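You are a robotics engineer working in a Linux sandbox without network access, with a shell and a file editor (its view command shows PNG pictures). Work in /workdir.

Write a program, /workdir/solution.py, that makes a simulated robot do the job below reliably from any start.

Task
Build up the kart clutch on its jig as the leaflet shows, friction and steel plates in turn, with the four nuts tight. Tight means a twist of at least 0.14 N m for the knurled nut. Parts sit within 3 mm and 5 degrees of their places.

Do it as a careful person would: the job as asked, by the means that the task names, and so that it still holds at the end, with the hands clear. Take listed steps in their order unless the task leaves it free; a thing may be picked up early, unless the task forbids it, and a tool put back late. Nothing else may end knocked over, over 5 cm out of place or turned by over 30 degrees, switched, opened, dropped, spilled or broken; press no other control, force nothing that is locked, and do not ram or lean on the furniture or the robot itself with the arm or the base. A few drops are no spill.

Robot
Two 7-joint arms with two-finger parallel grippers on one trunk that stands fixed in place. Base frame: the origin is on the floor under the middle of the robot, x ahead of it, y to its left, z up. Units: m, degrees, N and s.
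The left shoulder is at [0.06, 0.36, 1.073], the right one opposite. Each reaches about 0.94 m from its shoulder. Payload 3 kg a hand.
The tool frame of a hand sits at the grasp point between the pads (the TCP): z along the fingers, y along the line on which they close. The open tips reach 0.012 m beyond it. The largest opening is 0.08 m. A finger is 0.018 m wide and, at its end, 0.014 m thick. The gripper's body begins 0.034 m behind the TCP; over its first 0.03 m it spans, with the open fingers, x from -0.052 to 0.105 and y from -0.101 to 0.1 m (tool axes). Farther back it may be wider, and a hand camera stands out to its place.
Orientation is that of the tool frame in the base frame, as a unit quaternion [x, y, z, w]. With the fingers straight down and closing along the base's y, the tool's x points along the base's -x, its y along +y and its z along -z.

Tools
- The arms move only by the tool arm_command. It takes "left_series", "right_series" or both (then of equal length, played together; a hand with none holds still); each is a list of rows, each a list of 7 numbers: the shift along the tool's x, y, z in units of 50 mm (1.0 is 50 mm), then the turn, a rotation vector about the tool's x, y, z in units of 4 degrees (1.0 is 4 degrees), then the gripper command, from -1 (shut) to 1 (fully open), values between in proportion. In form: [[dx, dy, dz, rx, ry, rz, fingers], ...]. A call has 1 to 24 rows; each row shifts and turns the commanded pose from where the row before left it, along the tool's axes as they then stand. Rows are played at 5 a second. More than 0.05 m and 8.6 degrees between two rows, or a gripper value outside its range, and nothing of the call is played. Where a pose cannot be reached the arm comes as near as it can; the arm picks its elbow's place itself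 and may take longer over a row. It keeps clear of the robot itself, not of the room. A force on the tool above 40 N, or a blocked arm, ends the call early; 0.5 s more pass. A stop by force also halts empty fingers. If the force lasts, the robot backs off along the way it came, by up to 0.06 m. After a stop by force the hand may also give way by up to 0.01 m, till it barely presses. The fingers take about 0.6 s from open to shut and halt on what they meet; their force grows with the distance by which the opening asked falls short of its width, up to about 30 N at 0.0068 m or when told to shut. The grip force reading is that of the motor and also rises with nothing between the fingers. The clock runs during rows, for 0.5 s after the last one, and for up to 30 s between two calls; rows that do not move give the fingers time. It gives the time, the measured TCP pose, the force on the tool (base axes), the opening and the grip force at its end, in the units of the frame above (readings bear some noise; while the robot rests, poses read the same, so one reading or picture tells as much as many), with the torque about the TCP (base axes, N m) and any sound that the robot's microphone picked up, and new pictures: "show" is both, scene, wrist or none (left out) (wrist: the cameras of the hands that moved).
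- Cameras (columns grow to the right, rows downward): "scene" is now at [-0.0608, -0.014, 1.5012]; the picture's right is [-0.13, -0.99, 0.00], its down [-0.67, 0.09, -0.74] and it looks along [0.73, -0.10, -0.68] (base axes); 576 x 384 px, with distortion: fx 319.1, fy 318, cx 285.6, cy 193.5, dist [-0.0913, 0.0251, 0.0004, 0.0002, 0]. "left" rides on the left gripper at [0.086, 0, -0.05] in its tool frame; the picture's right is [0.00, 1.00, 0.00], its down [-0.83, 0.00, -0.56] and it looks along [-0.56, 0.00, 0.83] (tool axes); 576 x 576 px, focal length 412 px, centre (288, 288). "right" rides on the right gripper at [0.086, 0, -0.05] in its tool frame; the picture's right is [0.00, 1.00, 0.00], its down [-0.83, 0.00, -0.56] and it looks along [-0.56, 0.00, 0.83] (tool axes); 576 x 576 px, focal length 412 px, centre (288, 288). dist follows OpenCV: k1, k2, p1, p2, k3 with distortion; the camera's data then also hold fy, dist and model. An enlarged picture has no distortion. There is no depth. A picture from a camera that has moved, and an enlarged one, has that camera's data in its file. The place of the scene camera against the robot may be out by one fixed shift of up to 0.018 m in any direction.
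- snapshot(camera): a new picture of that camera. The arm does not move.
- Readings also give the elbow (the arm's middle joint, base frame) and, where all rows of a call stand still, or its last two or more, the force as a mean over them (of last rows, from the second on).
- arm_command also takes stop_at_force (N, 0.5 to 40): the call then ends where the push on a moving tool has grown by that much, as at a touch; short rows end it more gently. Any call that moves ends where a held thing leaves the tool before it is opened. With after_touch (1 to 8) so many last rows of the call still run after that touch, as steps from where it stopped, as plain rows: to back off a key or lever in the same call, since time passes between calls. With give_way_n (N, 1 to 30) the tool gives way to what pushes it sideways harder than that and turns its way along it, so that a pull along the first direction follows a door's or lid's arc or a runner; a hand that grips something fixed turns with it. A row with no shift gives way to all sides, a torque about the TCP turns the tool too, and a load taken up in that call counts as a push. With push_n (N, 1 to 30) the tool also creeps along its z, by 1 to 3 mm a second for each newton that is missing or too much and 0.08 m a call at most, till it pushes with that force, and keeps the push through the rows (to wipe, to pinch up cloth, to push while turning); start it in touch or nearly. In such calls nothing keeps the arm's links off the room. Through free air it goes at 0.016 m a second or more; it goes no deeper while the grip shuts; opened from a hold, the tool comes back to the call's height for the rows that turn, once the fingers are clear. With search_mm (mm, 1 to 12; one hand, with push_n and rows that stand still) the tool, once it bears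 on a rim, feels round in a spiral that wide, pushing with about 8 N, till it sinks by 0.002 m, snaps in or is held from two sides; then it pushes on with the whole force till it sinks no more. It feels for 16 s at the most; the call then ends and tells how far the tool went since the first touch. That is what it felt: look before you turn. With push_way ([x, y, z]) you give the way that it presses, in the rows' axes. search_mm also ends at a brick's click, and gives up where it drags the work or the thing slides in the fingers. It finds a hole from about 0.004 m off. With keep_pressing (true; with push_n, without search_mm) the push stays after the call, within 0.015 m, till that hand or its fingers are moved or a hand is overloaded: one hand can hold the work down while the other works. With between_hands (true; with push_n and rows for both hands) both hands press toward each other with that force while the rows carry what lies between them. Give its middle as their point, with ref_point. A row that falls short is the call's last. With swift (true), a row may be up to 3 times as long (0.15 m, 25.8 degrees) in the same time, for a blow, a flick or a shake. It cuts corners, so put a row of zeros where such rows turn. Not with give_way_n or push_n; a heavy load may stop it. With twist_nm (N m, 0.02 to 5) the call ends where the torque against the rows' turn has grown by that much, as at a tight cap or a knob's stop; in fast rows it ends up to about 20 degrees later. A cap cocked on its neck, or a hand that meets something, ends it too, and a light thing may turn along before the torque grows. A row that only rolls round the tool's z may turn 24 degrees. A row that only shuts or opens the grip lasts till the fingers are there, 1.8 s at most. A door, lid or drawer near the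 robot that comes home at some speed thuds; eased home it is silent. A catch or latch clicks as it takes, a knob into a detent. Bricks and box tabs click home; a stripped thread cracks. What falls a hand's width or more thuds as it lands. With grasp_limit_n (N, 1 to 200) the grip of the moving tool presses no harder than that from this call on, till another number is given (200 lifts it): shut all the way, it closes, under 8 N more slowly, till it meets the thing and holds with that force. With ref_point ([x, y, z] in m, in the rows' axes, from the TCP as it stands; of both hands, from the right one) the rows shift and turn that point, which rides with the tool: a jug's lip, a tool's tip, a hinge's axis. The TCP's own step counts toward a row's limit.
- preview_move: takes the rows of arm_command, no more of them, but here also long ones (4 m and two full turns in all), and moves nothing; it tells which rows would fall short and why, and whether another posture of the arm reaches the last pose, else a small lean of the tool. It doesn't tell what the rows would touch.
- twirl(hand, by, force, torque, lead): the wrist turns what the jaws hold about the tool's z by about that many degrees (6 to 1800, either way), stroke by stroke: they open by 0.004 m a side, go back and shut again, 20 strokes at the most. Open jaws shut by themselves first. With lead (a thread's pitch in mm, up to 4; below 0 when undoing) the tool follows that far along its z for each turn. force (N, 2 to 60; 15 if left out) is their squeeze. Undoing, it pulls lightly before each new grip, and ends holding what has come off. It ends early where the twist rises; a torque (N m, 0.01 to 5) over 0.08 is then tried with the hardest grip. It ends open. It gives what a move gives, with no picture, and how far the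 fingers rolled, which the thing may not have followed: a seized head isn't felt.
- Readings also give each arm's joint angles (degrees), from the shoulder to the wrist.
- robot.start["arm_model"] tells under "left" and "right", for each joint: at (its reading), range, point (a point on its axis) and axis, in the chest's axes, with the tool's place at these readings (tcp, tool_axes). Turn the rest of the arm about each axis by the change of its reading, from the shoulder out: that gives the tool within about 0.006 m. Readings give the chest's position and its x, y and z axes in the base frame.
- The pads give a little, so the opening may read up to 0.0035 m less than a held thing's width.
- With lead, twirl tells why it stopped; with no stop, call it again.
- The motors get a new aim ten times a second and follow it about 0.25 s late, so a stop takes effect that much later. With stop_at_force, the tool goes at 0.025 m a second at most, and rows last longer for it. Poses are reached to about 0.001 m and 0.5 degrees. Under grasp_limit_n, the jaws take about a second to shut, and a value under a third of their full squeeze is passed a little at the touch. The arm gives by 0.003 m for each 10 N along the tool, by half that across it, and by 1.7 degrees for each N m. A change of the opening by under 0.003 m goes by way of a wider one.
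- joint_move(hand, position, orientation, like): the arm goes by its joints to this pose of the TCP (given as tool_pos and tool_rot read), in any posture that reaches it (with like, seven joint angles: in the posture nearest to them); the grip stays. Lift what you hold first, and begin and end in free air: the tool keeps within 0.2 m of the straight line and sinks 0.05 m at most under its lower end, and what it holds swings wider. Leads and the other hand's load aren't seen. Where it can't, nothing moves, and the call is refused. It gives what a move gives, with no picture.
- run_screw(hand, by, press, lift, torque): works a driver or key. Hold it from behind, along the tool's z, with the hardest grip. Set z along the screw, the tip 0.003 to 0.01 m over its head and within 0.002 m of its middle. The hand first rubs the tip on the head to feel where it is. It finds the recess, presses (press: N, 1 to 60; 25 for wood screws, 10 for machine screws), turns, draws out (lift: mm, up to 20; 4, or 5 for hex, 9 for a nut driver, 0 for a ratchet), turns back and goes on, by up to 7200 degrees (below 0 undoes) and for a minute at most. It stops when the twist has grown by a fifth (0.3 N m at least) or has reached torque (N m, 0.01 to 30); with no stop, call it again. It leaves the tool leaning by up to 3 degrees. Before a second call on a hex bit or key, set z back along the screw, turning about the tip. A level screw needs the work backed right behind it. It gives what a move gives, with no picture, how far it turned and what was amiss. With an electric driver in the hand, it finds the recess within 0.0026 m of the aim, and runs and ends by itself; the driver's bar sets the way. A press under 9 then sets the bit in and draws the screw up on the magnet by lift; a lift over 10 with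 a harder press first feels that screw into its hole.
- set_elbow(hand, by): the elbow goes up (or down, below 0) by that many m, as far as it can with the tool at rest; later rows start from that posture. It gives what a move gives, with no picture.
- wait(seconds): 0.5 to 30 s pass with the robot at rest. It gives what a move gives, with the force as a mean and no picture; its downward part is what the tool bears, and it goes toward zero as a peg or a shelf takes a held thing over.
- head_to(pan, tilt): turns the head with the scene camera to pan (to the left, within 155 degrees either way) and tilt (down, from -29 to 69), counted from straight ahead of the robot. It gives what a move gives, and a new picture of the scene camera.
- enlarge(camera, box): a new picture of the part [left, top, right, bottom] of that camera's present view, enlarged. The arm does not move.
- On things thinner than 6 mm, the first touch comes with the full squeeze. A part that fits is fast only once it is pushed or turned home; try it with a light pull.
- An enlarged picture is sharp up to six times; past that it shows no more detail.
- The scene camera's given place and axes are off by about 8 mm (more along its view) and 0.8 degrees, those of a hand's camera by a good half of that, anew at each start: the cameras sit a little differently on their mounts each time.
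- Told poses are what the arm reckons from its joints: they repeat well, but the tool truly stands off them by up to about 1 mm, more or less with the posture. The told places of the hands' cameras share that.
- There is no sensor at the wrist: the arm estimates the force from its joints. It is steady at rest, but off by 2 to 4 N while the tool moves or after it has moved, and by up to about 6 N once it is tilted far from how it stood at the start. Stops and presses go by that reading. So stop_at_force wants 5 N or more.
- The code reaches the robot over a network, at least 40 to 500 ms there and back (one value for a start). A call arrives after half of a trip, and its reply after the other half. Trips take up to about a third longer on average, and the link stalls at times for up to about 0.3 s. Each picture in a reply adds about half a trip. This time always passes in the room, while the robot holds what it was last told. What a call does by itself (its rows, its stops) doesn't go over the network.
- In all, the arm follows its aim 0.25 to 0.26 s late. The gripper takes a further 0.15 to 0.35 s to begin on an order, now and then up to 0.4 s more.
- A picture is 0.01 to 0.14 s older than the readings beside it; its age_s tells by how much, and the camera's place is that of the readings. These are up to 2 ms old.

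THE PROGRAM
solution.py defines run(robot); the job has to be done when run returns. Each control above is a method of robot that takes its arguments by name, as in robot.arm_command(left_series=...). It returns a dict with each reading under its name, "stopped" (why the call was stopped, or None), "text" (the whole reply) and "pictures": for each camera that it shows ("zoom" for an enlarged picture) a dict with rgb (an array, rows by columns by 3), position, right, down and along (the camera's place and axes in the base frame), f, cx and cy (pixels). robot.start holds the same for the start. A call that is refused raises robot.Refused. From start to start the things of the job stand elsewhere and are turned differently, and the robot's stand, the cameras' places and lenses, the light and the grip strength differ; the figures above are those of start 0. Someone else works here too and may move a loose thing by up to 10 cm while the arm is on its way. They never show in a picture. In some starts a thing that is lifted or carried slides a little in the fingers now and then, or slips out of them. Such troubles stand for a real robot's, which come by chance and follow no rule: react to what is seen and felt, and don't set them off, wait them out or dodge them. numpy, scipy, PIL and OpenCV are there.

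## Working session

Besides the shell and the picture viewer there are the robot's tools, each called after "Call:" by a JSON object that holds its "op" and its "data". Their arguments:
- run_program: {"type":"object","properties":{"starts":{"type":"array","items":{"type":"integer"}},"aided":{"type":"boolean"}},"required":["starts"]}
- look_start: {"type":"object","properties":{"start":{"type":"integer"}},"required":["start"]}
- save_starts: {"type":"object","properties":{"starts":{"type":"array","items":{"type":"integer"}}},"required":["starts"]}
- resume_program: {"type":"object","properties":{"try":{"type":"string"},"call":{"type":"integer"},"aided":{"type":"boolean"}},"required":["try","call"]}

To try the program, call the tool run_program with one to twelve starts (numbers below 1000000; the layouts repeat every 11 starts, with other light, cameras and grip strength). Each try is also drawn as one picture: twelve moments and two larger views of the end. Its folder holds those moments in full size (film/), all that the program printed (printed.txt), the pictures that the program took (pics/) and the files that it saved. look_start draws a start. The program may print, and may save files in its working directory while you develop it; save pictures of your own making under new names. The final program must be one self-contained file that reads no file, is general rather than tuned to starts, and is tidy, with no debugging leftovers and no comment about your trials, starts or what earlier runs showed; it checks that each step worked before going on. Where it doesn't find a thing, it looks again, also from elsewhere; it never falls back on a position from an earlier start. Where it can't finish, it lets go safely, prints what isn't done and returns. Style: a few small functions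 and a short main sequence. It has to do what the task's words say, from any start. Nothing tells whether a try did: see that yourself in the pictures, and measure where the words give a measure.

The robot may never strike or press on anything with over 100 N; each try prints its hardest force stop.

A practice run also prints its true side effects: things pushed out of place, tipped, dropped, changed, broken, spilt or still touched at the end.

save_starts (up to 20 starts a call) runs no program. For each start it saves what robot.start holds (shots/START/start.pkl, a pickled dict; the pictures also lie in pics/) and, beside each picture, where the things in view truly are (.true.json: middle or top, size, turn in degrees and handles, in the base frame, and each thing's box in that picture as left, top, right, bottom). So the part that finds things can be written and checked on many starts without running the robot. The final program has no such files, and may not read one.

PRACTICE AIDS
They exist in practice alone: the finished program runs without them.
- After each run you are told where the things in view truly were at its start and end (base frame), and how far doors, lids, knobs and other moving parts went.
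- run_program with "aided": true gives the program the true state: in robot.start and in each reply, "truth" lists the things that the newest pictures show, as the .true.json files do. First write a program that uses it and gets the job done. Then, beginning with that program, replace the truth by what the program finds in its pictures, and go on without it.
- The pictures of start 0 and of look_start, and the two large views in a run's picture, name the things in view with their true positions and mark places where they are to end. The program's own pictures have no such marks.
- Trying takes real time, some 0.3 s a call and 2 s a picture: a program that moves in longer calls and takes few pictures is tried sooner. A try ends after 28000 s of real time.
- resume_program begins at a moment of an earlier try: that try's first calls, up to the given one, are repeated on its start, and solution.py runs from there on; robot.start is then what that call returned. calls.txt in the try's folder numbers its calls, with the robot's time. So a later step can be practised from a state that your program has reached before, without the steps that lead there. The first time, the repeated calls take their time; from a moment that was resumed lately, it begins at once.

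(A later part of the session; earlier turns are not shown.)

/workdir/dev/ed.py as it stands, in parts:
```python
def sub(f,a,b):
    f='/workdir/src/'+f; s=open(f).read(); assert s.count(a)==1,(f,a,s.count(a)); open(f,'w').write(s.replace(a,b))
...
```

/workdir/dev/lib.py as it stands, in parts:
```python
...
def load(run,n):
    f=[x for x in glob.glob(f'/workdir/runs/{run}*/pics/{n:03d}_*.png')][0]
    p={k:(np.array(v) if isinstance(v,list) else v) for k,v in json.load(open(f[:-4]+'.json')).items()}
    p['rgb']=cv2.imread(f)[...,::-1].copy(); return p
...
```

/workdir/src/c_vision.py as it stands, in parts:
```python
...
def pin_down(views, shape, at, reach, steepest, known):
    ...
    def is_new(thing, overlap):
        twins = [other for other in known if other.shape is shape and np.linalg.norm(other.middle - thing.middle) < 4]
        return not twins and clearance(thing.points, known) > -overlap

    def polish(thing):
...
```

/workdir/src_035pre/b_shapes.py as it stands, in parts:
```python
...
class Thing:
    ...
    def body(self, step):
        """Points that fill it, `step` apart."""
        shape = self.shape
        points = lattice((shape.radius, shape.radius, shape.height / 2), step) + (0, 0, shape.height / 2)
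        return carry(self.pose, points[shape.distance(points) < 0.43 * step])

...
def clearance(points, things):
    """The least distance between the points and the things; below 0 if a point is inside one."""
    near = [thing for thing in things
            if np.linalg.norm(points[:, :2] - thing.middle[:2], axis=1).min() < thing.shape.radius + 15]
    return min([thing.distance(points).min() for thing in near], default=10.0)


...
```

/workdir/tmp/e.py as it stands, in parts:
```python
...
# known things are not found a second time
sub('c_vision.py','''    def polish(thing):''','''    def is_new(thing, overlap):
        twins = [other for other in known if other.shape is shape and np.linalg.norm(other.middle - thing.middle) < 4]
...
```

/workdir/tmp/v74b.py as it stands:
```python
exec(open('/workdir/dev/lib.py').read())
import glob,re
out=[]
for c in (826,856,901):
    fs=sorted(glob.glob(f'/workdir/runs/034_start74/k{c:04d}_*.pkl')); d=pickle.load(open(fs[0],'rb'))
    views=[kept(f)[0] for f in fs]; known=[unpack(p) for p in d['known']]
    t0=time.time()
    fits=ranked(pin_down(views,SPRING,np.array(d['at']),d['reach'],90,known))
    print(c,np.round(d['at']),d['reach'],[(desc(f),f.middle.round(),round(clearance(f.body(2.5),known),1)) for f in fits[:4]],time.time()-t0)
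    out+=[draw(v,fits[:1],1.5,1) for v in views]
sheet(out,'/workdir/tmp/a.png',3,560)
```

```bash
cd /workdir && python3 - <<'E'
exec(open('dev/ed.py').read())
sub('c_vision.py','''        return not twins and clearance(thing.points, known) > -overlap
''','''        points = thing.points if shape.large else np.vstack([thing.points, thing.body(2)])
        return not twins and clearance(points, known) > -overlap
''')
E
python3 tmp/v74b.py; ls runs/034_start*/k*.pkl | wc -l; python3 - <<'E'
import glob,pickle
for f in sorted(glob.glob('/workdir/runs/03[1-4]_start*/k*.pkl')):
    d=pickle.load(open(f,'rb'))
    if 'reach' in d and f.endswith('_0.pkl') or 'reach' in d:
        print(f.split('runs/')[1],d['shape'],d['reach'],len(d['things']))
E
```

```text
826 [ 835. -170.  834.] 60 [('clutch spring [ 841.19 -108.48  821.82] yaw 2.2 tilt 97.9 q 0.47', array([ 838., -122.,  820.]), np.float64(3.4))] 14.855412721633911
856 [ 835. -170.  834.] 60 [] 14.506641864776611
901 [ 835. -170.  834.] 60 [('clutch spring [ 838.82 -114.41  813.67] yaw 4.9 tilt 86.5 q 0.63', array([ 836., -128.,  815.]), np.float64(-0.7))] 14.280875444412231
1491
031_start37/k0076_007.pkl clutch basket 20 1
031_start37/k0076_008.pkl clutch basket 20 1
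031_start37/k0243_035.pkl friction plate 20 1
031_start37/k0243_036.pkl friction plate 20 1
031_start37/k0304_046.pkl release bearing 20 1
031_start37/k0304_047.pkl release bearing 20 1
031_start37/k0327_051.pkl release bearing 20 1
031_start37/k0327_052.pkl release bearing 20 1
031_start37/k0350_056.pkl release bearing 20 1
031_start37/k0350_057.pkl release bearing 20 1
031_start37/k0373_061.pkl release bearing 20 1
031_start37/k0373_062.pkl release bearing 20 1
031_start38/k0089_006.pkl bronze sleeve 20 1
031_start38/k0089_007.pkl bronze sleeve 20 1
031_start38/k0145_017.pkl thrust washer 20 1
031_start38/k0145_018.pkl thrust washer 20 1
031_start38/k0168_022.pkl thrust washer 20 1
031_start38/k0168_023.pkl thrust washer 20 1
031_start38/k0191_027.pkl thrust washer 20 1
031_start38/k0191_028.pkl thrust washer 20 1
031_start38/k0214_032.pkl thrust washer 20 1
031_start38/k0214_033.pkl thrust washer 20 1
031_start39/k0046_001.pkl clutch spring 20 1
031_start39/k0046_002.pkl clutch spring 20 1
031_start39/k0086_008.pkl bronze sleeve 20 1
031_start39/k0086_009.pkl bronze sleeve 20 1
031_start39/k0202_029.pkl steel plate 20 1
031_start39/k0202_030.pkl steel plate 20 1
031_start39/k0251_037.pkl friction plate 20 1
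031_start39/k0251_038.pkl friction plate 20 1
031_start39/k0283_042.pkl friction plate 60 0
031_start39/k0283_043.pkl friction plate 60 0
031_start39/k0287_044.pkl friction plate 20 1
031_start39/k0287_045.pkl friction plate 20 1
031_start39/k0563_090.pkl knurled nut 20 1
031_start39/k0563_091.pkl knurled nut 20 1
031_start40/k0046_001.pkl pusher 20 1
031_start40/k0046_002.pkl pusher 20 1
031_start40/k0050_003.pkl release bearing 20 1
031_start40/k0050_004.pkl release bearing 20 1
031_start40/k0125_015.pkl thrust washer 20 1
031_start40/k0125_016.pkl thrust washer 20 1
031_start40/k0186_026.pkl friction plate 20 1
031_start40/k0186_027.pkl friction plate 20 1
031_start40/k0258_037.pkl friction plate 20 1
031_start40/k0258_038.pkl friction plate 20 1
031_start40/k0384_055.pkl pusher 20 0
031_start40/k0384_056.pkl pusher 20 0
031_start40/k0388_057.pkl pusher 20 1
031_start40/k0388_058.pkl pusher 20 1
031_start40/k0409_061.pkl pusher 20 1
031_start40/k0409_062.pkl pusher 20 1
031_start40/k0413_063.pkl pusher 20 1
031_start40/k0413_064.pkl pusher 20 1
031_start40/k0417_065.pkl pusher 20 0
031_start40/k0417_066.pkl pusher 20 0
031_start40/k0421_067.pkl pusher 60 1
031_start40/k0421_068.pkl pusher 60 1
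031_start40/k0425_069.pkl pusher 20 0
031_start40/k0425_070.pkl pusher 20 0
031_start40/k0429_071.pkl pusher 20 1
031_start40/k0429_072.pkl pusher 20 1
031_start40/k0433_073.pkl pusher 20 1
031_start40/k0433_074.pkl pusher 20 1
031_start40/k0437_075.pkl pusher 20 1
031_start40/k0437_076.pkl pusher 20 1
031_start40/k0441_077.pkl pusher 20 1
031_start40/k0441_078.pkl pusher 20 1
031_start40/k0445_079.pkl pusher 20 1
031_start40/k0445_080.pkl pusher 20 1
031_start40/k0449_081.pkl pusher 20 1
031_start40/k0449_082.pkl pusher 20 1
031_start40/k0459_083.pkl pusher 20 0
031_start40/k0459_084.pkl pusher 20 0
031_start40/k0463_085.pkl pusher 20 1
031_start40/k0463_086.pkl pusher 20 1
031_start40/k0484_089.pkl pusher 20 1
031_start40/k0484_090.pkl pusher 20 1
031_start40/k0488_091.pkl pusher 20 1
031_start40/k0488_092.pkl pusher 20 1
031_start40/k0509_095.pkl pusher 20 0
031_start40/k0509_096.pkl pusher 20 0
031_start40/k0513_097.pkl pusher 20 1
031_start40/k0513_098.pkl pusher 20 1
031_start40/k0517_099.pkl pusher 20 1
031_start40/k0517_100.pkl pusher 20 1
031_start41/k0046_001.pkl pusher 20 1
031_start41/k0046_002.pkl pusher 20 1
031_start41/k0050_003.pkl release bearing 20 1
031_start41/k0050_004.pkl release bearing 20 1
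031_start41/k0121_016.pkl clutch hub 20 1
031_start41/k0121_017.pkl clutch hub 20 1
031_start41/k0271_040.pkl pusher 20 1
031_start41/k0271_041.pkl pusher 20 1
031_start41/k0275_042.pkl pusher 20 0
031_start41/k0275_043.pkl pusher 20 0
031_start41/k0279_044.pkl pusher 20 0
031_start41/k0279_045.pkl pusher 20 0
031_start41/k0283_046.pkl pusher 20 1
031_start41/k0283_047.pkl pusher 20 1
031_start41/k0287_048.pkl pusher 20 0
031_start41/k0287_049.pkl pusher 20 0
031_start41/k0291_050.pkl pusher 20 1
031_start41/k0291_051.pkl pusher 20 1
031_start41/k0295_052.pkl pusher 60 1
031_start41/k0295_053.pkl pusher 60 1
031_start41/k0299_054.pkl pusher 20 1
031_start41/k0299_055.pkl pusher 20 1
031_start41/k0303_056.pkl pusher 20 1
031_start41/k0303_057.pkl pusher 20 1
031_start41/k0307_058.pkl pusher 20 0
031_start41/k0307_059.pkl pusher 20 0
031_start41/k0311_060.pkl pusher 20 1
031_start41/k0311_061.pkl pusher 20 1
031_start41/k0315_062.pkl pusher 20 1
031_start41/k0315_063.pkl pusher 20 1
031_start41/k0319_064.pkl pusher 20 1
031_start41/k0319_065.pkl pusher 20 1
031_start41/k0323_066.pkl pusher 20 1
031_start41/k0323_067.pkl pusher 20 1
031_start41/k0345_070.pkl pusher 20 1
031_start41/k0345_071.pkl pusher 20 1
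031_start41/k0349_072.pkl pusher 20 1
031_start41/k0349_073.pkl pusher 20 1
031_start41/k0353_074.pkl pusher 20 0
031_start41/k0353_075.pkl pusher 20 0
031_start41/k0357_076.pkl pusher 20 1
031_start41/k0357_077.pkl pusher 20 1
031_start41/k0361_078.pkl pusher 20 1
031_start41/k0361_079.pkl pusher 20 1
031_start41/k0365_080.pkl pusher 60 1
031_start41/k0365_081.pkl pusher 60 1
031_start41/k0369_082.pkl pusher 20 0
031_start41/k0369_083.pkl pusher 20 0
031_start41/k0373_084.pkl pusher 20 1
031_start41/k0373_085.pkl pusher 20 1
031_start41/k0377_086.pkl pusher 20 1
031_start41/k0377_087.pkl pusher 20 1
031_start41/k0381_088.pkl pusher 20 1
031_start41/k0381_089.pkl pusher 20 1
031_start41/k0385_090.pkl pusher 20 1
031_start41/k0385_091.pkl pusher 20 1
031_start41/k0389_092.pkl pusher 20 1
031_start41/k0389_093.pkl pusher 20 1
031_start41/k0393_094.pkl pusher 20 1
031_start41/k0393_095.pkl pusher 20 1
031_start41/k0414_098.pkl pusher 20 1
031_start41/k0414_099.pkl pusher 20 1
031_start41/k0418_100.pkl pusher 20 1
031_start41/k0418_101.pkl pusher 20 1
031_start41/k0422_102.pkl pusher 20 0
031_start41/k0422_103.pkl pusher 20 0
031_start41/k0426_104.pkl pusher 20 1
031_start41/k0426_105.pkl pusher 20 1
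031_start41/k0430_106.pkl pusher 20 0
031_start41/k0430_107.pkl pusher 20 0
031_start41/k0434_108.pkl pusher 20 0
031_start41/k0434_109.pkl pusher 20 0
031_start41/k0438_110.pkl pusher 60 1
031_start41/k0438_111.pkl pusher 60 1
031_start41/k0442_112.pkl pusher 20 1
031_start41/k0442_113.pkl pusher 20 1
031_start41/k0446_114.pkl pusher 20 0
031_start41/k0446_115.pkl pusher 20 0
031_start41/k0450_116.pkl pusher 20 1
031_start41/k0450_117.pkl pusher 20 1
031_start41/k0454_118.pkl pusher 20 1
031_start41/k0454_119.pkl pusher 20 1
031_start41/k0458_120.pkl pusher 20 1
031_start41/k0458_121.pkl pusher 20 1
031_start41/k0462_122.pkl pusher 20 1
031_start41/k0462_123.pkl pusher 20 1
031_start41/k0466_124.pkl pusher 20 1
031_start41/k0466_125.pkl pusher 20 1
031_start41/k0488_128.pkl pusher 20 1
031_start41/k0488_129.pkl pusher 20 1
031_start41/k0492_130.pkl pusher 20 1
031_start41/k0492_131.pkl pusher 20 1
031_start41/k0496_132.pkl pusher 60 1
031_start41/k0496_133.pkl pusher 60 1
031_start41/k0500_134.pkl pusher 20 0
031_start41/k0500_135.pkl pusher 20 0
031_start41/k0504_136.pkl pusher 20 1
031_start41/k0504_137.pkl pusher 20 1
031_start41/k0508_138.pkl pusher 20 1
031_start41/k0508_139.pkl pusher 20 1
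031_start41/k0512_140.pkl pusher 20 1
031_start41/k0512_141.pkl pusher 20 1
031_start41/k0516_142.pkl pusher 20 0
031_start41/k0516_143.pkl pusher 20 0
031_start41/k0520_144.pkl pusher 20 1
031_start41/k0520_145.pkl pusher 20 1
031_start41/k0524_146.pkl pusher 20 0
031_start41/k0524_147.pkl pusher 20 0
031_start42/k0046_001.pkl knurled nut 20 1
031_start42/k0046_002.pkl knurled nut 20 1
031_start42/k0050_003.pkl pusher 20 1
031_start42/k0050_004.pkl pusher 20 1
031_start42/k0054_005.pkl clutch spring 20 1
031_start42/k0054_006.pkl clutch spring 20 1
031_start42/k0058_007.pkl release bearing 20 1
031_start42/k0058_008.pkl release bearing 20 1
031_start42/k0193_031.pkl clutch hub 20 1
031_start42/k0193_032.pkl clutch hub 20 1
031_start42/k0346_056.pkl pusher 20 1
031_start42/k0346_057.pkl pusher 20 1
031_start42/k0350_058.pkl pusher 20 0
031_start42/k0350_059.pkl pusher 20 0
031_start42/k0354_060.pkl pusher 20 0
031_start42/k0354_061.pkl pusher 20 0
031_start42/k0358_062.pkl pusher 20 1
031_start42/k0358_063.pkl pusher 20 1
031_start42/k0362_064.pkl pusher 60 1
031_start42/k0362_065.pkl pusher 60 1
031_start42/k0366_066.pkl pusher 20 1
031_start42/k0366_067.pkl pusher 20 1
031_start42/k0370_068.pkl pusher 20 1
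031_start42/k0370_069.pkl pusher 20 1
031_start42/k0374_070.pkl pusher 20 1
031_start42/k0374_071.pkl pusher 20 1
031_start42/k0378_072.pkl pusher 20 1
031_start42/k0378_073.pkl pusher 20 1
031_start42/k0382_074.pkl pusher 20 1
031_start42/k0382_075.pkl pusher 20 1
031_start42/k0386_076.pkl pusher 20 0
031_start42/k0386_077.pkl pusher 20 0
031_start42/k0390_078.pkl pusher 20 0
031_start42/k0390_079.pkl pusher 20 0
031_start42/k0400_080.pkl pusher 20 1
031_start42/k0400_081.pkl pusher 20 1
031_start42/k0404_082.pkl pusher 20 0
031_start42/k0404_083.pkl pusher 20 0
031_start42/k0408_084.pkl pusher 20 0
031_start42/k0408_085.pkl pusher 20 0
031_start42/k0412_086.pkl pusher 20 1
031_start42/k0412_087.pkl pusher 20 1
031_start42/k0416_088.pkl pusher 60 1
031_start42/k0416_089.pkl pusher 60 1
031_start42/k0420_090.pkl pusher 20 1
031_start42/k0420_091.pkl pusher 20 1
031_start42/k0424_092.pkl pusher 20 1
031_start42/k0424_093.pkl pusher 20 1
031_start42/k0428_094.pkl pusher 20 1
031_start42/k0428_095.pkl pusher 20 1
031_start42/k0432_096.pkl pusher 20 1
031_start42/k0432_097.pkl pusher 20 1
031_start42/k0436_098.pkl pusher 20 1
031_start42/k0436_099.pkl pusher 20 1
031_start42/k0440_100.pkl pusher 20 0
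031_start42/k0440_101.pkl pusher 20 0
031_start42/k0444_102.pkl pusher 20 0
031_start42/k0444_103.pkl pusher 20 0
031_start42/k0454_104.pkl pusher 20 0
031_start42/k0454_105.pkl pusher 20 0
031_start42/k0458_106.pkl pusher 20 1
031_start42/k0458_107.pkl pusher 20 1
031_start42/k0462_108.pkl pusher 20 0
031_start42/k0462_109.pkl pusher 20 0
031_start42/k0466_110.pkl pusher 20 0
031_start42/k0466_111.pkl pusher 20 0
031_start42/k0470_112.pkl pusher 20 1
031_start42/k0470_113.pkl pusher 20 1
031_start42/k0474_114.pkl knurled nut 20 1
031_start42/k0474_115.pkl knurled nut 20 1
031_start42/k0478_116.pkl knurled nut 20 1
031_start42/k0478_117.pkl knurled nut 20 1
031_start42/k0482_118.pkl knurled nut 20 1
031_start42/k0482_119.pkl knurled nut 20 1
031_start42/k0486_120.pkl knurled nut 20 1
031_start42/k0486_121.pkl knurled nut 20 1
031_start42/k0490_122.pkl knurled nut 20 1
031_start42/k0490_123.pkl knurled nut 20 1
031_start42/k0494_124.pkl knurled nut 20 1
031_start42/k0494_125.pkl knurled nut 20 1
031_start42/k0498_126.pkl knurled nut 20 1
031_start42/k0498_127.pkl knurled nut 20 1
031_start42/k0502_128.pkl pusher 20 0
031_start42/k0502_129.pkl pusher 20 0
031_start42/k0506_130.pkl pusher 60 1
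031_start42/k0506_131.pkl pusher 60 1
031_start42/k0510_132.pkl pusher 20 1
031_start42/k0510_133.pkl pusher 20 1
031_start42/k0514_134.pkl pusher 20 0
031_start42/k0514_135.pkl pusher 20 0
031_start42/k0518_136.pkl pusher 20 1
031_start42/k0518_137.pkl pusher 20 1
031_start42/k0522_138.pkl pusher 20 0
031_start42/k0522_139.pkl pusher 20 0
031_start42/k0526_140.pkl pusher 20 0
031_start42/k0526_141.pkl pusher 20 0
031_start42/k0530_142.pkl pusher 20 1
031_start42/k0530_143.pkl pusher 20 1
031_start42/k0534_144.pkl pusher 20 1
031_start42/k0534_145.pkl pusher 20 1
031_start43/k0046_001.pkl clutch spring 20 1
031_start43/k0046_002.pkl clutch spring 20 1
031_start43/k0050_003.pkl clutch spring 20 1
031_start43/k0050_004.pkl clutch spring 20 1
031_start43/k0054_005.pkl clutch spring 20 1
031_start43/k0054_006.pkl clutch spring 20 1
031_start43/k0058_007.pkl pusher 20 1
031_start43/k0058_008.pkl pusher 20 1
031_start43/k0062_009.pkl clutch spring 20 1
031_start43/k0062_010.pkl clutch spring 20 1
031_start43/k0105_016.pkl bronze sleeve 20 1
031_start43/k0105_017.pkl bronze sleeve 20 1
031_start43/k0160_027.pkl thrust washer 20 1
031_start43/k0160_028.pkl thrust washer 20 1
031_start43/k0242_040.pkl friction plate 60 1
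031_start43/k0242_041.pkl friction plate 60 1
031_start43/k0290_048.pkl clutch spring 20 1
031_start43/k0290_049.pkl clutch spring 20 1
031_start43/k0294_050.pkl clutch spring 20 1
031_start43/k0294_051.pkl clutch spring 20 1
031_start43/k0298_052.pkl steel plate 20 1
031_start43/k0298_053.pkl steel plate 20 1
031_start43/k0302_054.pkl steel plate 60 1
031_start43/k0302_055.pkl steel plate 60 1
031_start43/k0306_056.pkl steel plate 20 1
031_start43/k0306_057.pkl steel plate 20 1
031_start43/k0310_058.pkl steel plate 20 0
031_start43/k0310_059.pkl steel plate 20 0
031_start43/k0314_060.pkl steel plate 20 1
031_start43/k0314_061.pkl steel plate 20 1
031_start43/k0339_065.pkl steel plate 20 1
031_start43/k0339_066.pkl steel plate 20 1
031_start43/k0343_067.pkl steel plate 60 1
031_start43/k0343_068.pkl steel plate 60 1
031_start43/k0347_069.pkl steel plate 20 1
031_start43/k0347_070.pkl steel plate 20 1
031_start43/k0351_071.pkl steel plate 20 0
031_start43/k0351_072.pkl steel plate 20 0
031_start43/k0355_073.pkl steel plate 20 1
031_start43/k0355_074.pkl steel plate 20 1
031_start43/k0359_075.pkl steel plate 20 0
031_start43/k0359_076.pkl steel plate 20 0
031_start43/k0384_080.pkl steel plate 20 1
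031_start43/k0384_081.pkl steel plate 20 1
031_start43/k0388_082.pkl steel plate 60 0
031_start43/k0388_083.pkl steel plate 60 0
031_start43/k0392_084.pkl steel plate 20 1
031_start43/k0392_085.pkl steel plate 20 1
031_start43/k0396_086.pkl steel plate 20 1
031_start43/k0396_087.pkl steel plate 20 1
031_start43/k0400_088.pkl steel plate 20 1
031_start43/k0400_089.pkl steel plate 20 1
031_start43/k0404_090.pkl steel plate 20 1
031_start43/k0404_091.pkl steel plate 20 1
031_start43/k0429_095.pkl steel plate 20 1
031_start43/k0429_096.pkl steel plate 20 1
031_start44/k0046_001.pkl pusher 20 1
031_start44/k0046_002.pkl pusher 20 1
031_start44/k0103_012.pkl thrust washer 20 1
031_start44/k0103_013.pkl thrust washer 20 1
031_start44/k0313_043.pkl pusher 20 0
031_start44/k0313_044.pkl pusher 20 0
031_start44/k0317_045.pkl pusher 20 0
031_start44/k0317_046.pkl pusher 20 0
031_start44/k0321_047.pkl pusher 60 1
031_start44/k0321_048.pkl pusher 60 1
031_start44/k0325_049.pkl pusher 20 1
031_start44/k0325_050.pkl pusher 20 1
031_start44/k0329_051.pkl pusher 20 1
031_start44/k0329_052.pkl pusher 20 1
< truncated lines 369-1647 >
...74/k0592_130.pkl clutch spring 20 0
034_start74/k0592_131.pkl clutch spring 20 0
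034_start74/k0596_132.pkl clutch spring 20 0
034_start74/k0596_133.pkl clutch spring 20 0
034_start74/k0600_134.pkl clutch spring 20 0
034_start74/k0600_135.pkl clutch spring 20 0
034_start74/k0604_136.pkl clutch spring 20 1
034_start74/k0604_137.pkl clutch spring 20 1
034_start74/k0643_144.pkl clutch spring 20 0
034_start74/k0643_145.pkl clutch spring 20 0
034_start74/k0647_146.pkl clutch spring 20 0
034_start74/k0647_147.pkl clutch spring 20 0
034_start74/k0651_148.pkl clutch spring 20 0
034_start74/k0651_149.pkl clutch spring 20 0
034_start74/k0655_150.pkl clutch spring 20 0
034_start74/k0655_151.pkl clutch spring 20 0
034_start74/k0659_152.pkl clutch spring 20 0
034_start74/k0659_153.pkl clutch spring 20 0
034_start74/k0663_154.pkl clutch spring 20 0
034_start74/k0663_155.pkl clutch spring 20 0
034_start74/k0667_156.pkl clutch spring 20 0
034_start74/k0667_157.pkl clutch spring 20 0
034_start74/k0671_158.pkl clutch spring 20 0
034_start74/k0671_159.pkl clutch spring 20 0
034_start74/k0675_160.pkl clutch spring 16 1
034_start74/k0675_161.pkl clutch spring 16 1
034_start74/k0701_165.pkl clutch spring 20 0
034_start74/k0701_166.pkl clutch spring 20 0
034_start74/k0705_167.pkl clutch spring 20 0
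034_start74/k0705_168.pkl clutch spring 20 0
034_start74/k0709_169.pkl clutch spring 20 1
034_start74/k0709_170.pkl clutch spring 20 1
034_start74/k0713_171.pkl clutch spring 20 0
034_start74/k0713_172.pkl clutch spring 20 0
034_start74/k0717_173.pkl clutch spring 20 0
034_start74/k0717_174.pkl clutch spring 20 0
034_start74/k0721_175.pkl clutch spring 20 0
034_start74/k0721_176.pkl clutch spring 20 0
034_start74/k0725_177.pkl clutch spring 20 1
034_start74/k0725_178.pkl clutch spring 20 1
034_start74/k0729_179.pkl clutch spring 20 0
034_start74/k0729_180.pkl clutch spring 20 0
034_start74/k0733_181.pkl clutch spring 20 1
034_start74/k0733_182.pkl clutch spring 20 1
034_start74/k0737_183.pkl clutch spring 20 0
034_start74/k0737_184.pkl clutch spring 20 0
034_start74/k0741_185.pkl clutch spring 16 1
034_start74/k0741_186.pkl clutch spring 16 1
034_start74/k0758_188.pkl clutch spring 25 1
034_start74/k0758_189.pkl clutch spring 25 1
034_start74/k0777_192.pkl clutch spring 25 1
034_start74/k0777_193.pkl clutch spring 25 1
034_start74/k0802_197.pkl clutch spring 20 1
034_start74/k0802_198.pkl clutch spring 20 1
034_start74/k0806_199.pkl clutch spring 20 1
034_start74/k0806_200.pkl clutch spring 20 1
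034_start74/k0810_201.pkl clutch spring 20 0
034_start74/k0810_202.pkl clutch spring 20 0
034_start74/k0814_203.pkl clutch spring 20 0
034_start74/k0814_204.pkl clutch spring 20 0
034_start74/k0818_205.pkl clutch spring 20 0
034_start74/k0818_206.pkl clutch spring 20 0
034_start74/k0822_207.pkl clutch spring 20 0
034_start74/k0822_208.pkl clutch spring 20 0
034_start74/k0826_209.pkl clutch spring 60 1
034_start74/k0826_210.pkl clutch spring 60 1
034_start74/k0836_211.pkl clutch spring 20 0
034_start74/k0836_212.pkl clutch spring 20 0
034_start74/k0840_213.pkl clutch spring 20 0
034_start74/k0840_214.pkl clutch spring 20 0
034_start74/k0844_215.pkl clutch spring 20 1
034_start74/k0844_216.pkl clutch spring 20 1
034_start74/k0848_217.pkl clutch spring 20 0
034_start74/k0848_218.pkl clutch spring 20 0
034_start74/k0852_219.pkl clutch spring 16 1
034_start74/k0852_220.pkl clutch spring 16 1
034_start74/k0856_221.pkl clutch spring 60 1
034_start74/k0856_222.pkl clutch spring 60 1
034_start74/k0877_226.pkl clutch spring 20 1
034_start74/k0877_227.pkl clutch spring 20 1
034_start74/k0881_228.pkl clutch spring 20 0
034_start74/k0881_229.pkl clutch spring 20 0
034_start74/k0885_230.pkl clutch spring 20 0
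034_start74/k0885_231.pkl clutch spring 20 0
034_start74/k0889_232.pkl clutch spring 20 0
034_start74/k0889_233.pkl clutch spring 20 0
034_start74/k0893_234.pkl clutch spring 20 0
034_start74/k0893_235.pkl clutch spring 20 0
034_start74/k0897_236.pkl clutch spring 20 0
034_start74/k0897_237.pkl clutch spring 20 0
034_start74/k0901_238.pkl clutch spring 60 1
034_start74/k0901_239.pkl clutch spring 60 1
034_start74/k0911_240.pkl clutch spring 20 1
034_start74/k0911_241.pkl clutch spring 20 1
034_start74/k0915_242.pkl clutch spring 20 1
034_start74/k0915_243.pkl clutch spring 20 1
034_start74/k0919_244.pkl clutch spring 20 0
034_start74/k0919_245.pkl clutch spring 20 0
034_start74/k0923_246.pkl clutch spring 20 0
034_start74/k0923_247.pkl clutch spring 20 0
034_start74/k0927_248.pkl clutch spring 20 0
034_start74/k0927_249.pkl clutch spring 20 0
034_start74/k0931_250.pkl clutch spring 20 1
034_start74/k0931_251.pkl clutch spring 20 1
034_start74/k0935_252.pkl clutch spring 60 1
034_start74/k0935_253.pkl clutch spring 60 1
034_start74/k0945_254.pkl clutch spring 20 1
034_start74/k0945_255.pkl clutch spring 20 1
034_start74/k0949_256.pkl clutch spring 20 0
034_start74/k0949_257.pkl clutch spring 20 0
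034_start74/k0953_258.pkl clutch spring 20 0
034_start74/k0953_259.pkl clutch spring 20 0
034_start74/k0957_260.pkl clutch spring 20 1
034_start74/k0957_261.pkl clutch spring 20 1
034_start74/k0961_262.pkl clutch spring 16 1
034_start74/k0961_263.pkl clutch spring 16 1
034_start74/k0965_264.pkl clutch spring 60 1
034_start74/k0965_265.pkl clutch spring 60 1
034_start74/k0994_269.pkl clutch spring 20 0
034_start74/k0994_270.pkl clutch spring 20 0
034_start74/k0998_271.pkl clutch spring 20 0
034_start74/k0998_272.pkl clutch spring 20 0
034_start74/k1002_273.pkl clutch spring 20 0
034_start74/k1002_274.pkl clutch spring 20 0
034_start74/k1006_275.pkl clutch spring 20 0
034_start74/k1006_276.pkl clutch spring 20 0
034_start74/k1010_277.pkl clutch spring 20 1
034_start74/k1010_278.pkl clutch spring 20 1
034_start74/k1014_279.pkl clutch spring 20 0
034_start74/k1014_280.pkl clutch spring 20 0
034_start74/k1018_281.pkl clutch spring 20 1
034_start74/k1018_282.pkl clutch spring 20 1
034_start74/k1022_283.pkl clutch spring 60 1
034_start74/k1022_284.pkl clutch spring 60 1
034_start74/k1032_285.pkl clutch spring 20 0
034_start74/k1032_286.pkl clutch spring 20 0
034_start74/k1036_287.pkl clutch spring 20 0
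034_start74/k1036_288.pkl clutch spring 20 0
034_start74/k1040_289.pkl clutch spring 20 1
034_start74/k1040_290.pkl clutch spring 20 1
034_start74/k1044_291.pkl clutch spring 20 0
034_start74/k1044_292.pkl clutch spring 20 0
034_start74/k1048_293.pkl clutch spring 20 0
034_start74/k1048_294.pkl clutch spring 20 0
034_start74/k1052_295.pkl clutch spring 60 1
034_start74/k1052_296.pkl clutch spring 60 1
034_start74/k1062_297.pkl clutch spring 20 0
034_start74/k1062_298.pkl clutch spring 20 0
034_start74/k1066_299.pkl clutch spring 20 1
034_start74/k1066_300.pkl clutch spring 20 1
034_start74/k1070_301.pkl clutch spring 20 1
034_start74/k1070_302.pkl clutch spring 20 1
034_start74/k1074_303.pkl clutch spring 20 0
034_start74/k1074_304.pkl clutch spring 20 0
034_start74/k1078_305.pkl clutch spring 16 1
034_start74/k1078_306.pkl clutch spring 16 1
034_start74/k1082_307.pkl clutch spring 60 1
034_start74/k1082_308.pkl clutch spring 60 1
034_start74/k1103_312.pkl clutch spring 20 0
034_start74/k1103_313.pkl clutch spring 20 0
034_start74/k1107_314.pkl clutch spring 20 1
034_start74/k1107_315.pkl clutch spring 20 1
034_start74/k1111_316.pkl clutch spring 20 0
034_start74/k1111_317.pkl clutch spring 20 0
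034_start74/k1115_318.pkl clutch spring 20 0
034_start74/k1115_319.pkl clutch spring 20 0
034_start74/k1119_320.pkl clutch spring 20 1
034_start74/k1119_321.pkl clutch spring 20 1
034_start74/k1123_322.pkl clutch spring 20 0
034_start74/k1123_323.pkl clutch spring 20 0
034_start74/k1127_324.pkl clutch spring 60 1
034_start74/k1127_325.pkl clutch spring 60 1
034_start74/k1137_326.pkl clutch spring 20 1
034_start74/k1137_327.pkl clutch spring 20 1
034_start74/k1141_328.pkl clutch spring 20 0
034_start74/k1141_329.pkl clutch spring 20 0
034_start74/k1145_330.pkl clutch spring 20 0
034_start74/k1145_331.pkl clutch spring 20 0
034_start74/k1149_332.pkl clutch spring 20 0
034_start74/k1149_333.pkl clutch spring 20 0
034_start74/k1153_334.pkl clutch spring 20 0
034_start74/k1153_335.pkl clutch spring 20 0
034_start74/k1157_336.pkl clutch spring 20 0
034_start74/k1157_337.pkl clutch spring 20 0
034_start74/k1161_338.pkl clutch spring 60 1
034_start74/k1161_339.pkl clutch spring 60 1
034_start74/k1171_340.pkl clutch spring 20 0
034_start74/k1171_341.pkl clutch spring 20 0
034_start74/k1175_342.pkl clutch spring 20 0
034_start74/k1175_343.pkl clutch spring 20 0
034_start74/k1179_344.pkl clutch spring 20 1
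034_start74/k1179_345.pkl clutch spring 20 1
034_start74/k1183_346.pkl clutch spring 20 1
034_start74/k1183_347.pkl clutch spring 20 1
034_start74/k1187_348.pkl clutch spring 16 1
034_start74/k1187_349.pkl clutch spring 16 1
034_start74/k1191_350.pkl clutch spring 60 1
034_start74/k1191_351.pkl clutch spring 60 1
034_start74/k1216_355.pkl clutch spring 20 0
034_start74/k1216_356.pkl clutch spring 20 0
034_start74/k1220_357.pkl clutch spring 20 1
034_start74/k1220_358.pkl clutch spring 20 1
034_start74/k1224_359.pkl clutch spring 20 0
034_start74/k1224_360.pkl clutch spring 20 0
034_start74/k1228_361.pkl clutch spring 20 0
034_start74/k1228_362.pkl clutch spring 20 0
034_start74/k1232_363.pkl clutch spring 20 0
034_start74/k1232_364.pkl clutch spring 20 0
034_start74/k1236_365.pkl clutch spring 60 1
034_start74/k1236_366.pkl clutch spring 60 1
034_start74/k1246_367.pkl clutch spring 20 1
034_start74/k1246_368.pkl clutch spring 20 1
034_start74/k1250_369.pkl clutch spring 20 0
034_start74/k1250_370.pkl clutch spring 20 0
034_start74/k1254_371.pkl clutch spring 20 1
034_start74/k1254_372.pkl clutch spring 20 1
034_start74/k1258_373.pkl clutch spring 20 0
034_start74/k1258_374.pkl clutch spring 20 0
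034_start74/k1262_375.pkl clutch spring 60 1
034_start74/k1262_376.pkl clutch spring 60 1
034_start74/k1272_377.pkl clutch spring 20 0
034_start74/k1272_378.pkl clutch spring 20 0
034_start74/k1276_379.pkl clutch spring 20 1
034_start74/k1276_380.pkl clutch spring 20 1
034_start74/k1280_381.pkl clutch spring 20 0
034_start74/k1280_382.pkl clutch spring 20 0
034_start74/k1284_383.pkl clutch spring 20 0
034_start74/k1284_384.pkl clutch spring 20 0
034_start74/k1288_385.pkl clutch spring 20 1
034_start74/k1288_386.pkl clutch spring 20 1
034_start74/k1292_387.pkl clutch spring 16 1
034_start74/k1292_388.pkl clutch spring 16 1
034_start74/k1296_389.pkl clutch spring 60 1
034_start74/k1296_390.pkl clutch spring 60 1
034_start74/k1321_394.pkl clutch spring 20 0
034_start74/k1321_395.pkl clutch spring 20 0
034_start74/k1325_396.pkl clutch spring 20 0
034_start74/k1325_397.pkl clutch spring 20 0
034_start74/k1329_398.pkl clutch spring 20 0
034_start74/k1329_399.pkl clutch spring 20 0
034_start74/k1333_400.pkl clutch spring 20 0
034_start74/k1333_401.pkl clutch spring 20 0
034_start74/k1337_402.pkl clutch spring 20 0
034_start74/k1337_403.pkl clutch spring 20 0
034_start74/k1341_404.pkl clutch spring 20 0
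034_start74/k1341_405.pkl clutch spring 20 0
034_start74/k1345_406.pkl clutch spring 20 0
034_start74/k1345_407.pkl clutch spring 20 0
034_start74/k1349_408.pkl clutch spring 60 1
034_start74/k1349_409.pkl clutch spring 60 1
034_start75/k0058_001.pkl knurled nut 20 1
034_start75/k0058_002.pkl knurled nut 20 1
034_start75/k0062_003.pkl thrust washer 20 1
034_start75/k0062_004.pkl thrust washer 20 1
034_start75/k0066_005.pkl pusher 20 1
034_start75/k0066_006.pkl pusher 20 1
034_start75/k0070_007.pkl clutch spring 20 1
034_start75/k0070_008.pkl clutch spring 20 1
034_start75/k0074_009.pkl release bearing 20 1
034_start75/k0074_010.pkl release bearing 20 1
034_start75/k0159_024.pkl clutch hub 20 0
034_start75/k0159_025.pkl clutch hub 20 0
034_start75/k0163_026.pkl clutch spring 20 1
034_start75/k0163_027.pkl clutch spring 20 1
034_start75/k0167_028.pkl clutch spring 20 0
034_start75/k0167_029.pkl clutch spring 20 0
034_start75/k0171_030.pkl clutch spring 20 1
034_start75/k0171_031.pkl clutch spring 20 1
034_start75/k0175_032.pkl clutch spring 20 0
034_start75/k0175_033.pkl clutch spring 20 0
034_start75/k0179_034.pkl clutch spring 20 0
034_start75/k0179_035.pkl clutch spring 20 0
034_start75/k0183_036.pkl clutch spring 20 0
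034_start75/k0183_037.pkl clutch spring 20 0
034_start75/k0187_038.pkl clutch hub 30 1
034_start75/k0187_039.pkl clutch hub 30 1
034_start75/k0233_046.pkl clutch spring 20 1
034_start75/k0233_047.pkl clutch spring 20 1
034_start75/k0237_048.pkl friction plate 30 1
034_start75/k0237_049.pkl friction plate 30 1
034_start75/k0318_062.pkl steel plate 20 1
034_start75/k0318_063.pkl steel plate 20 1
034_start75/k0370_070.pkl friction plate 20 1
034_start75/k0370_071.pkl friction plate 20 1
034_start75/k0477_086.pkl pressure plate 20 0
034_start75/k0477_087.pkl pressure plate 20 0
034_start75/k0481_088.pkl pressure plate 30 1
034_start75/k0481_089.pkl pressure plate 30 1
034_start76/k0058_001.pkl clutch spring 20 1
034_start76/k0058_002.pkl clutch spring 20 1
034_start76/k0062_003.pkl knurled nut 20 1
034_start76/k0062_004.pkl knurled nut 20 1
034_start76/k0066_005.pkl release bearing 20 1
034_start76/k0066_006.pkl release bearing 20 1
034_start76/k0070_007.pkl pusher 20 1
034_start76/k0070_008.pkl pusher 20 1
034_start76/k0144_020.pkl thrust washer 20 0
034_start76/k0144_021.pkl thrust washer 20 0
034_start76/k0148_022.pkl thrust washer 16 0
034_start76/k0148_023.pkl thrust washer 16 0
034_start76/k0152_024.pkl thrust washer 16 1
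034_start76/k0152_025.pkl thrust washer 16 1
034_start76/k0156_026.pkl thrust washer 60 1
034_start76/k0156_027.pkl thrust washer 60 1
034_start76/k0173_030.pkl thrust washer 20 0
034_start76/k0173_031.pkl thrust washer 20 0
034_start76/k0177_032.pkl thrust washer 16 0
034_start76/k0177_033.pkl thrust washer 16 0
034_start76/k0181_034.pkl thrust washer 16 0
034_start76/k0181_035.pkl thrust washer 16 0
034_start76/k0185_036.pkl thrust washer 60 1
034_start76/k0185_037.pkl thrust washer 60 1
034_start76/k0208_041.pkl thrust washer 20 0
034_start76/k0208_042.pkl thrust washer 20 0
034_start76/k0212_043.pkl thrust washer 16 1
034_start76/k0212_044.pkl thrust washer 16 1
034_start76/k0216_045.pkl thrust washer 60 1
034_start76/k0216_046.pkl thrust washer 60 1
034_start76/k0239_050.pkl thrust washer 20 0
034_start76/k0239_051.pkl thrust washer 20 0
034_start76/k0243_052.pkl thrust washer 16 0
034_start76/k0243_053.pkl thrust washer 16 0
034_start76/k0247_054.pkl thrust washer 16 0
034_start76/k0247_055.pkl thrust washer 16 0
034_start76/k0251_056.pkl thrust washer 60 1
034_start76/k0251_057.pkl thrust washer 60 1
034_start76/k0274_061.pkl thrust washer 20 0
034_start76/k0274_062.pkl thrust washer 20 0
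034_start76/k0278_063.pkl thrust washer 16 0
034_start76/k0278_064.pkl thrust washer 16 0
034_start76/k0282_065.pkl thrust washer 16 1
034_start76/k0282_066.pkl thrust washer 16 1
034_start76/k0286_067.pkl thrust washer 60 1
034_start76/k0286_068.pkl thrust washer 60 1
```

```bash
cd /workdir && cat dev/head.py | head -70; python3 - <<'E'
import pickle
d=pickle.load(open('/workdir/runs/034_start76/k0156_026.pkl','rb'))
t=d['truth']; t=t['things'] if isinstance(t,dict) else t
print(d.keys()); print(t[:2])
E
```

```text
import pickle, time, base64
np.set_printoptions(precision=2, suppress=True, linewidth=200)
T0=time.time(); CALLS=[0]; KEPT=[0]; CLOCK=[0]; TRUTH=[None]; LOG=[None]
def note(*a):
    print(f'[{CALLS[0]} {CLOCK[0]:.0f}s w{time.time()-T0:.0f}]',*[round(float(x),2) if isinstance(x,(float,np.floating)) else x for x in a], flush=True, file=LOG[0] or LOG.__setitem__(0,open('log.txt','w')) or LOG[0])
def desc(t): return f'{t.shape.name} {t.pose[:3,3].round(2)} yaw {yaw_of(t.pose):.1f} tilt {tilt_of(t.pose):.1f} q {t.score:.2f}'
def truth(arm,shape,near=None):
    t=TRUTH[0]
    if not t: return ''
    t=t['things'] if isinstance(t,dict) else t
    c=[x for x in t if x['name']==shape.name]
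    if not c: return 'T?'
    x=min(c,key=lambda x:np.linalg.norm(np.array(x['centre'])*1000-(near or arm).pose[:3,3]))
    return f"T{[round(v*1000) for v in x['centre'][:2]+x['foot_top_z']]} y{x['yaw']} t{x['tilt']}"
def keep_survey(b,seen):
    if len(b.rails): pickle.dump(dict(views=[freeze(v) for v in b.views],seen=[pack(t) for t in seen],truth=TRUTH[0]),open(f's{CALLS[0]:04d}_{len(seen)}.pkl','wb'))
def keep(view,things,**extra):
    im=np.clip(view.rgb*1.3,0,255).astype(np.uint8)
    for t in things:
        e=edges_in_view(view,t.shape,t.pose)
        for u in view.project(carry(t.pose,e[:,:3])):
            if np.abs(u).max()<2000: cv2.circle(im,tuple(int(round(x)) for x in u*16),16,(255,0,255),-1,cv2.LINE_AA,4)
    KEPT[0]+=1
    cv2.imwrite(f'k{CALLS[0]:04d}_{KEPT[0]:03d}.jpg',im[...,::-1])
    pickle.dump(dict(told=view.told,camera=view.camera,rgb=view.rgb,f=view.focal,centre=view.centre,things=[pack(t) for t in things],
                     blind=[pack(t) for t in view.blind[1:]],tool=view.blind[0].pose if view.blind else None,gap=LASTGAP[0],truth=TRUTH[0],**extra),open(f'k{CALLS[0]:04d}_{KEPT[0]:03d}.pkl','wb'))
LASTGAP=[None]
class Counted:
    def __init__(s,r): s._r=r; s.start=r.start; s.Refused=r.Refused
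    def __getattr__(s,n):
        f=getattr(s._r,n)
        def g(**k):
            CALLS[0]+=1
            r=f(**k)
            CLOCK[0]=r.get('clock',CLOCK[0]); TRUTH[0]=r.get('truth') or TRUTH[0]
            if 'right_grip_width' in r: LASTGAP[0]=(r['left_grip_width']*1000,r['right_grip_width']*1000)
            t=r.get('text','')
            for w in ('out of reach','thud','crack','click','posture'):
                if w in t: note('TEXT',n,t[max(0,t.index(w)-100):t.index(w)+100].replace('\n',' | ')); break
            return r
        return g
def pack(t): return (t.shape.name,t.pose,t.score)
def unpack(p):
    return Thing([v for v in [*globals().values(),*RESTS.values(),Shape('stand',1,1,[],[])] if isinstance(v,Shape) and v.name==p[0]][0],p[1],p[2])
def freeze(v):
    if isinstance(v,Thing): return ('Thing',pack(v))
    if isinstance(v,View): return ('View',dict(told=v.told,camera=v.camera,png=cv2.imencode('.jpg',v.rgb,[1,92])[1],f=v.focal,centre=v.centre))
    if isinstance(v,list): return [freeze(x) for x in v]
    return v
def thaw(v):
    if isinstance(v,tuple) and len(v)==2 and isinstance(v[0],str) and v[0]=='Thing': return unpack(v[1])
    if isinstance(v,tuple) and len(v)==2 and isinstance(v[0],str) and v[0]=='View': return review(dict(v[1],rgb=cv2.imdecode(v[1]['png'],1)))
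    if isinstance(v,list): return [thaw(x) for x in v]
    return v
def checkpoint(b,name,**extra):
    st=dict(calls=CALLS[0],extra=extra,bench={k:freeze(v) for k,v in vars(b).items() if k not in('left','right','robot')},
            arms={s:{k:freeze(v) for k,v in vars(getattr(b,s)).items() if k not in('robot','reply')} for s in('left','right')})
    pickle.dump(st,open(f'ck_{name}.pkl','wb')); note('CK',name)
def restore(robot,cls):
    st=pickle.loads(base64.b64decode(STATE)); CALLS[0]=st['calls']
    b=cls.__new__(cls); vars(b).update({k:thaw(v) for k,v in st['bench'].items()}); b.robot=robot
    for s in('left','right'):
        a=Arm.__new__(Arm); vars(a).update({k:thaw(v) for k,v in st['arms'][s].items()}); a.robot=robot; a.reply=robot.start; setattr(b,s,a)
    b.leeway=0.0
    if hasattr(b,'stands'):
        b.rails=[t for t in b.stands if t.shape is RAILS]; small=sorted((t for t in b.stands if t.shape is not RAILS),key=lambda t:t.pose[1,3]); del b.stands
        vs=getattr(b,'first_views',b.views)[-3:]
        b.rests=[find_rest(nearest(vs,t.pose),Thing(RESTS[s],t.pose),6) for t,s in zip(small,(WASHER,PUSHER))]
    return b,st['extra']
def review(d):
dict_keys(['told', 'camera', 'rgb', 'f', 'centre', 'things', 'blind', 'tool', 'gap', 'truth', 'at', 'reach', 'shape', 'known'])
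[{'name': 'bronze sleeve', 'centre': [0.835, -0.17, 0.771], 'size': [0.025, 0.025, 0.018], 'yaw': -33.0, 'tilt': 0, 'foot_top_z': [0.762, 0.78]}, {'name': 'clutch basket', 'centre': [0.835, -0.17, 0.785], 'size': [0.126, 0.126, 0.047], 'yaw': -47.0, 'tilt': 0, 'foot_top_z': [0.762, 0.809]}]
```

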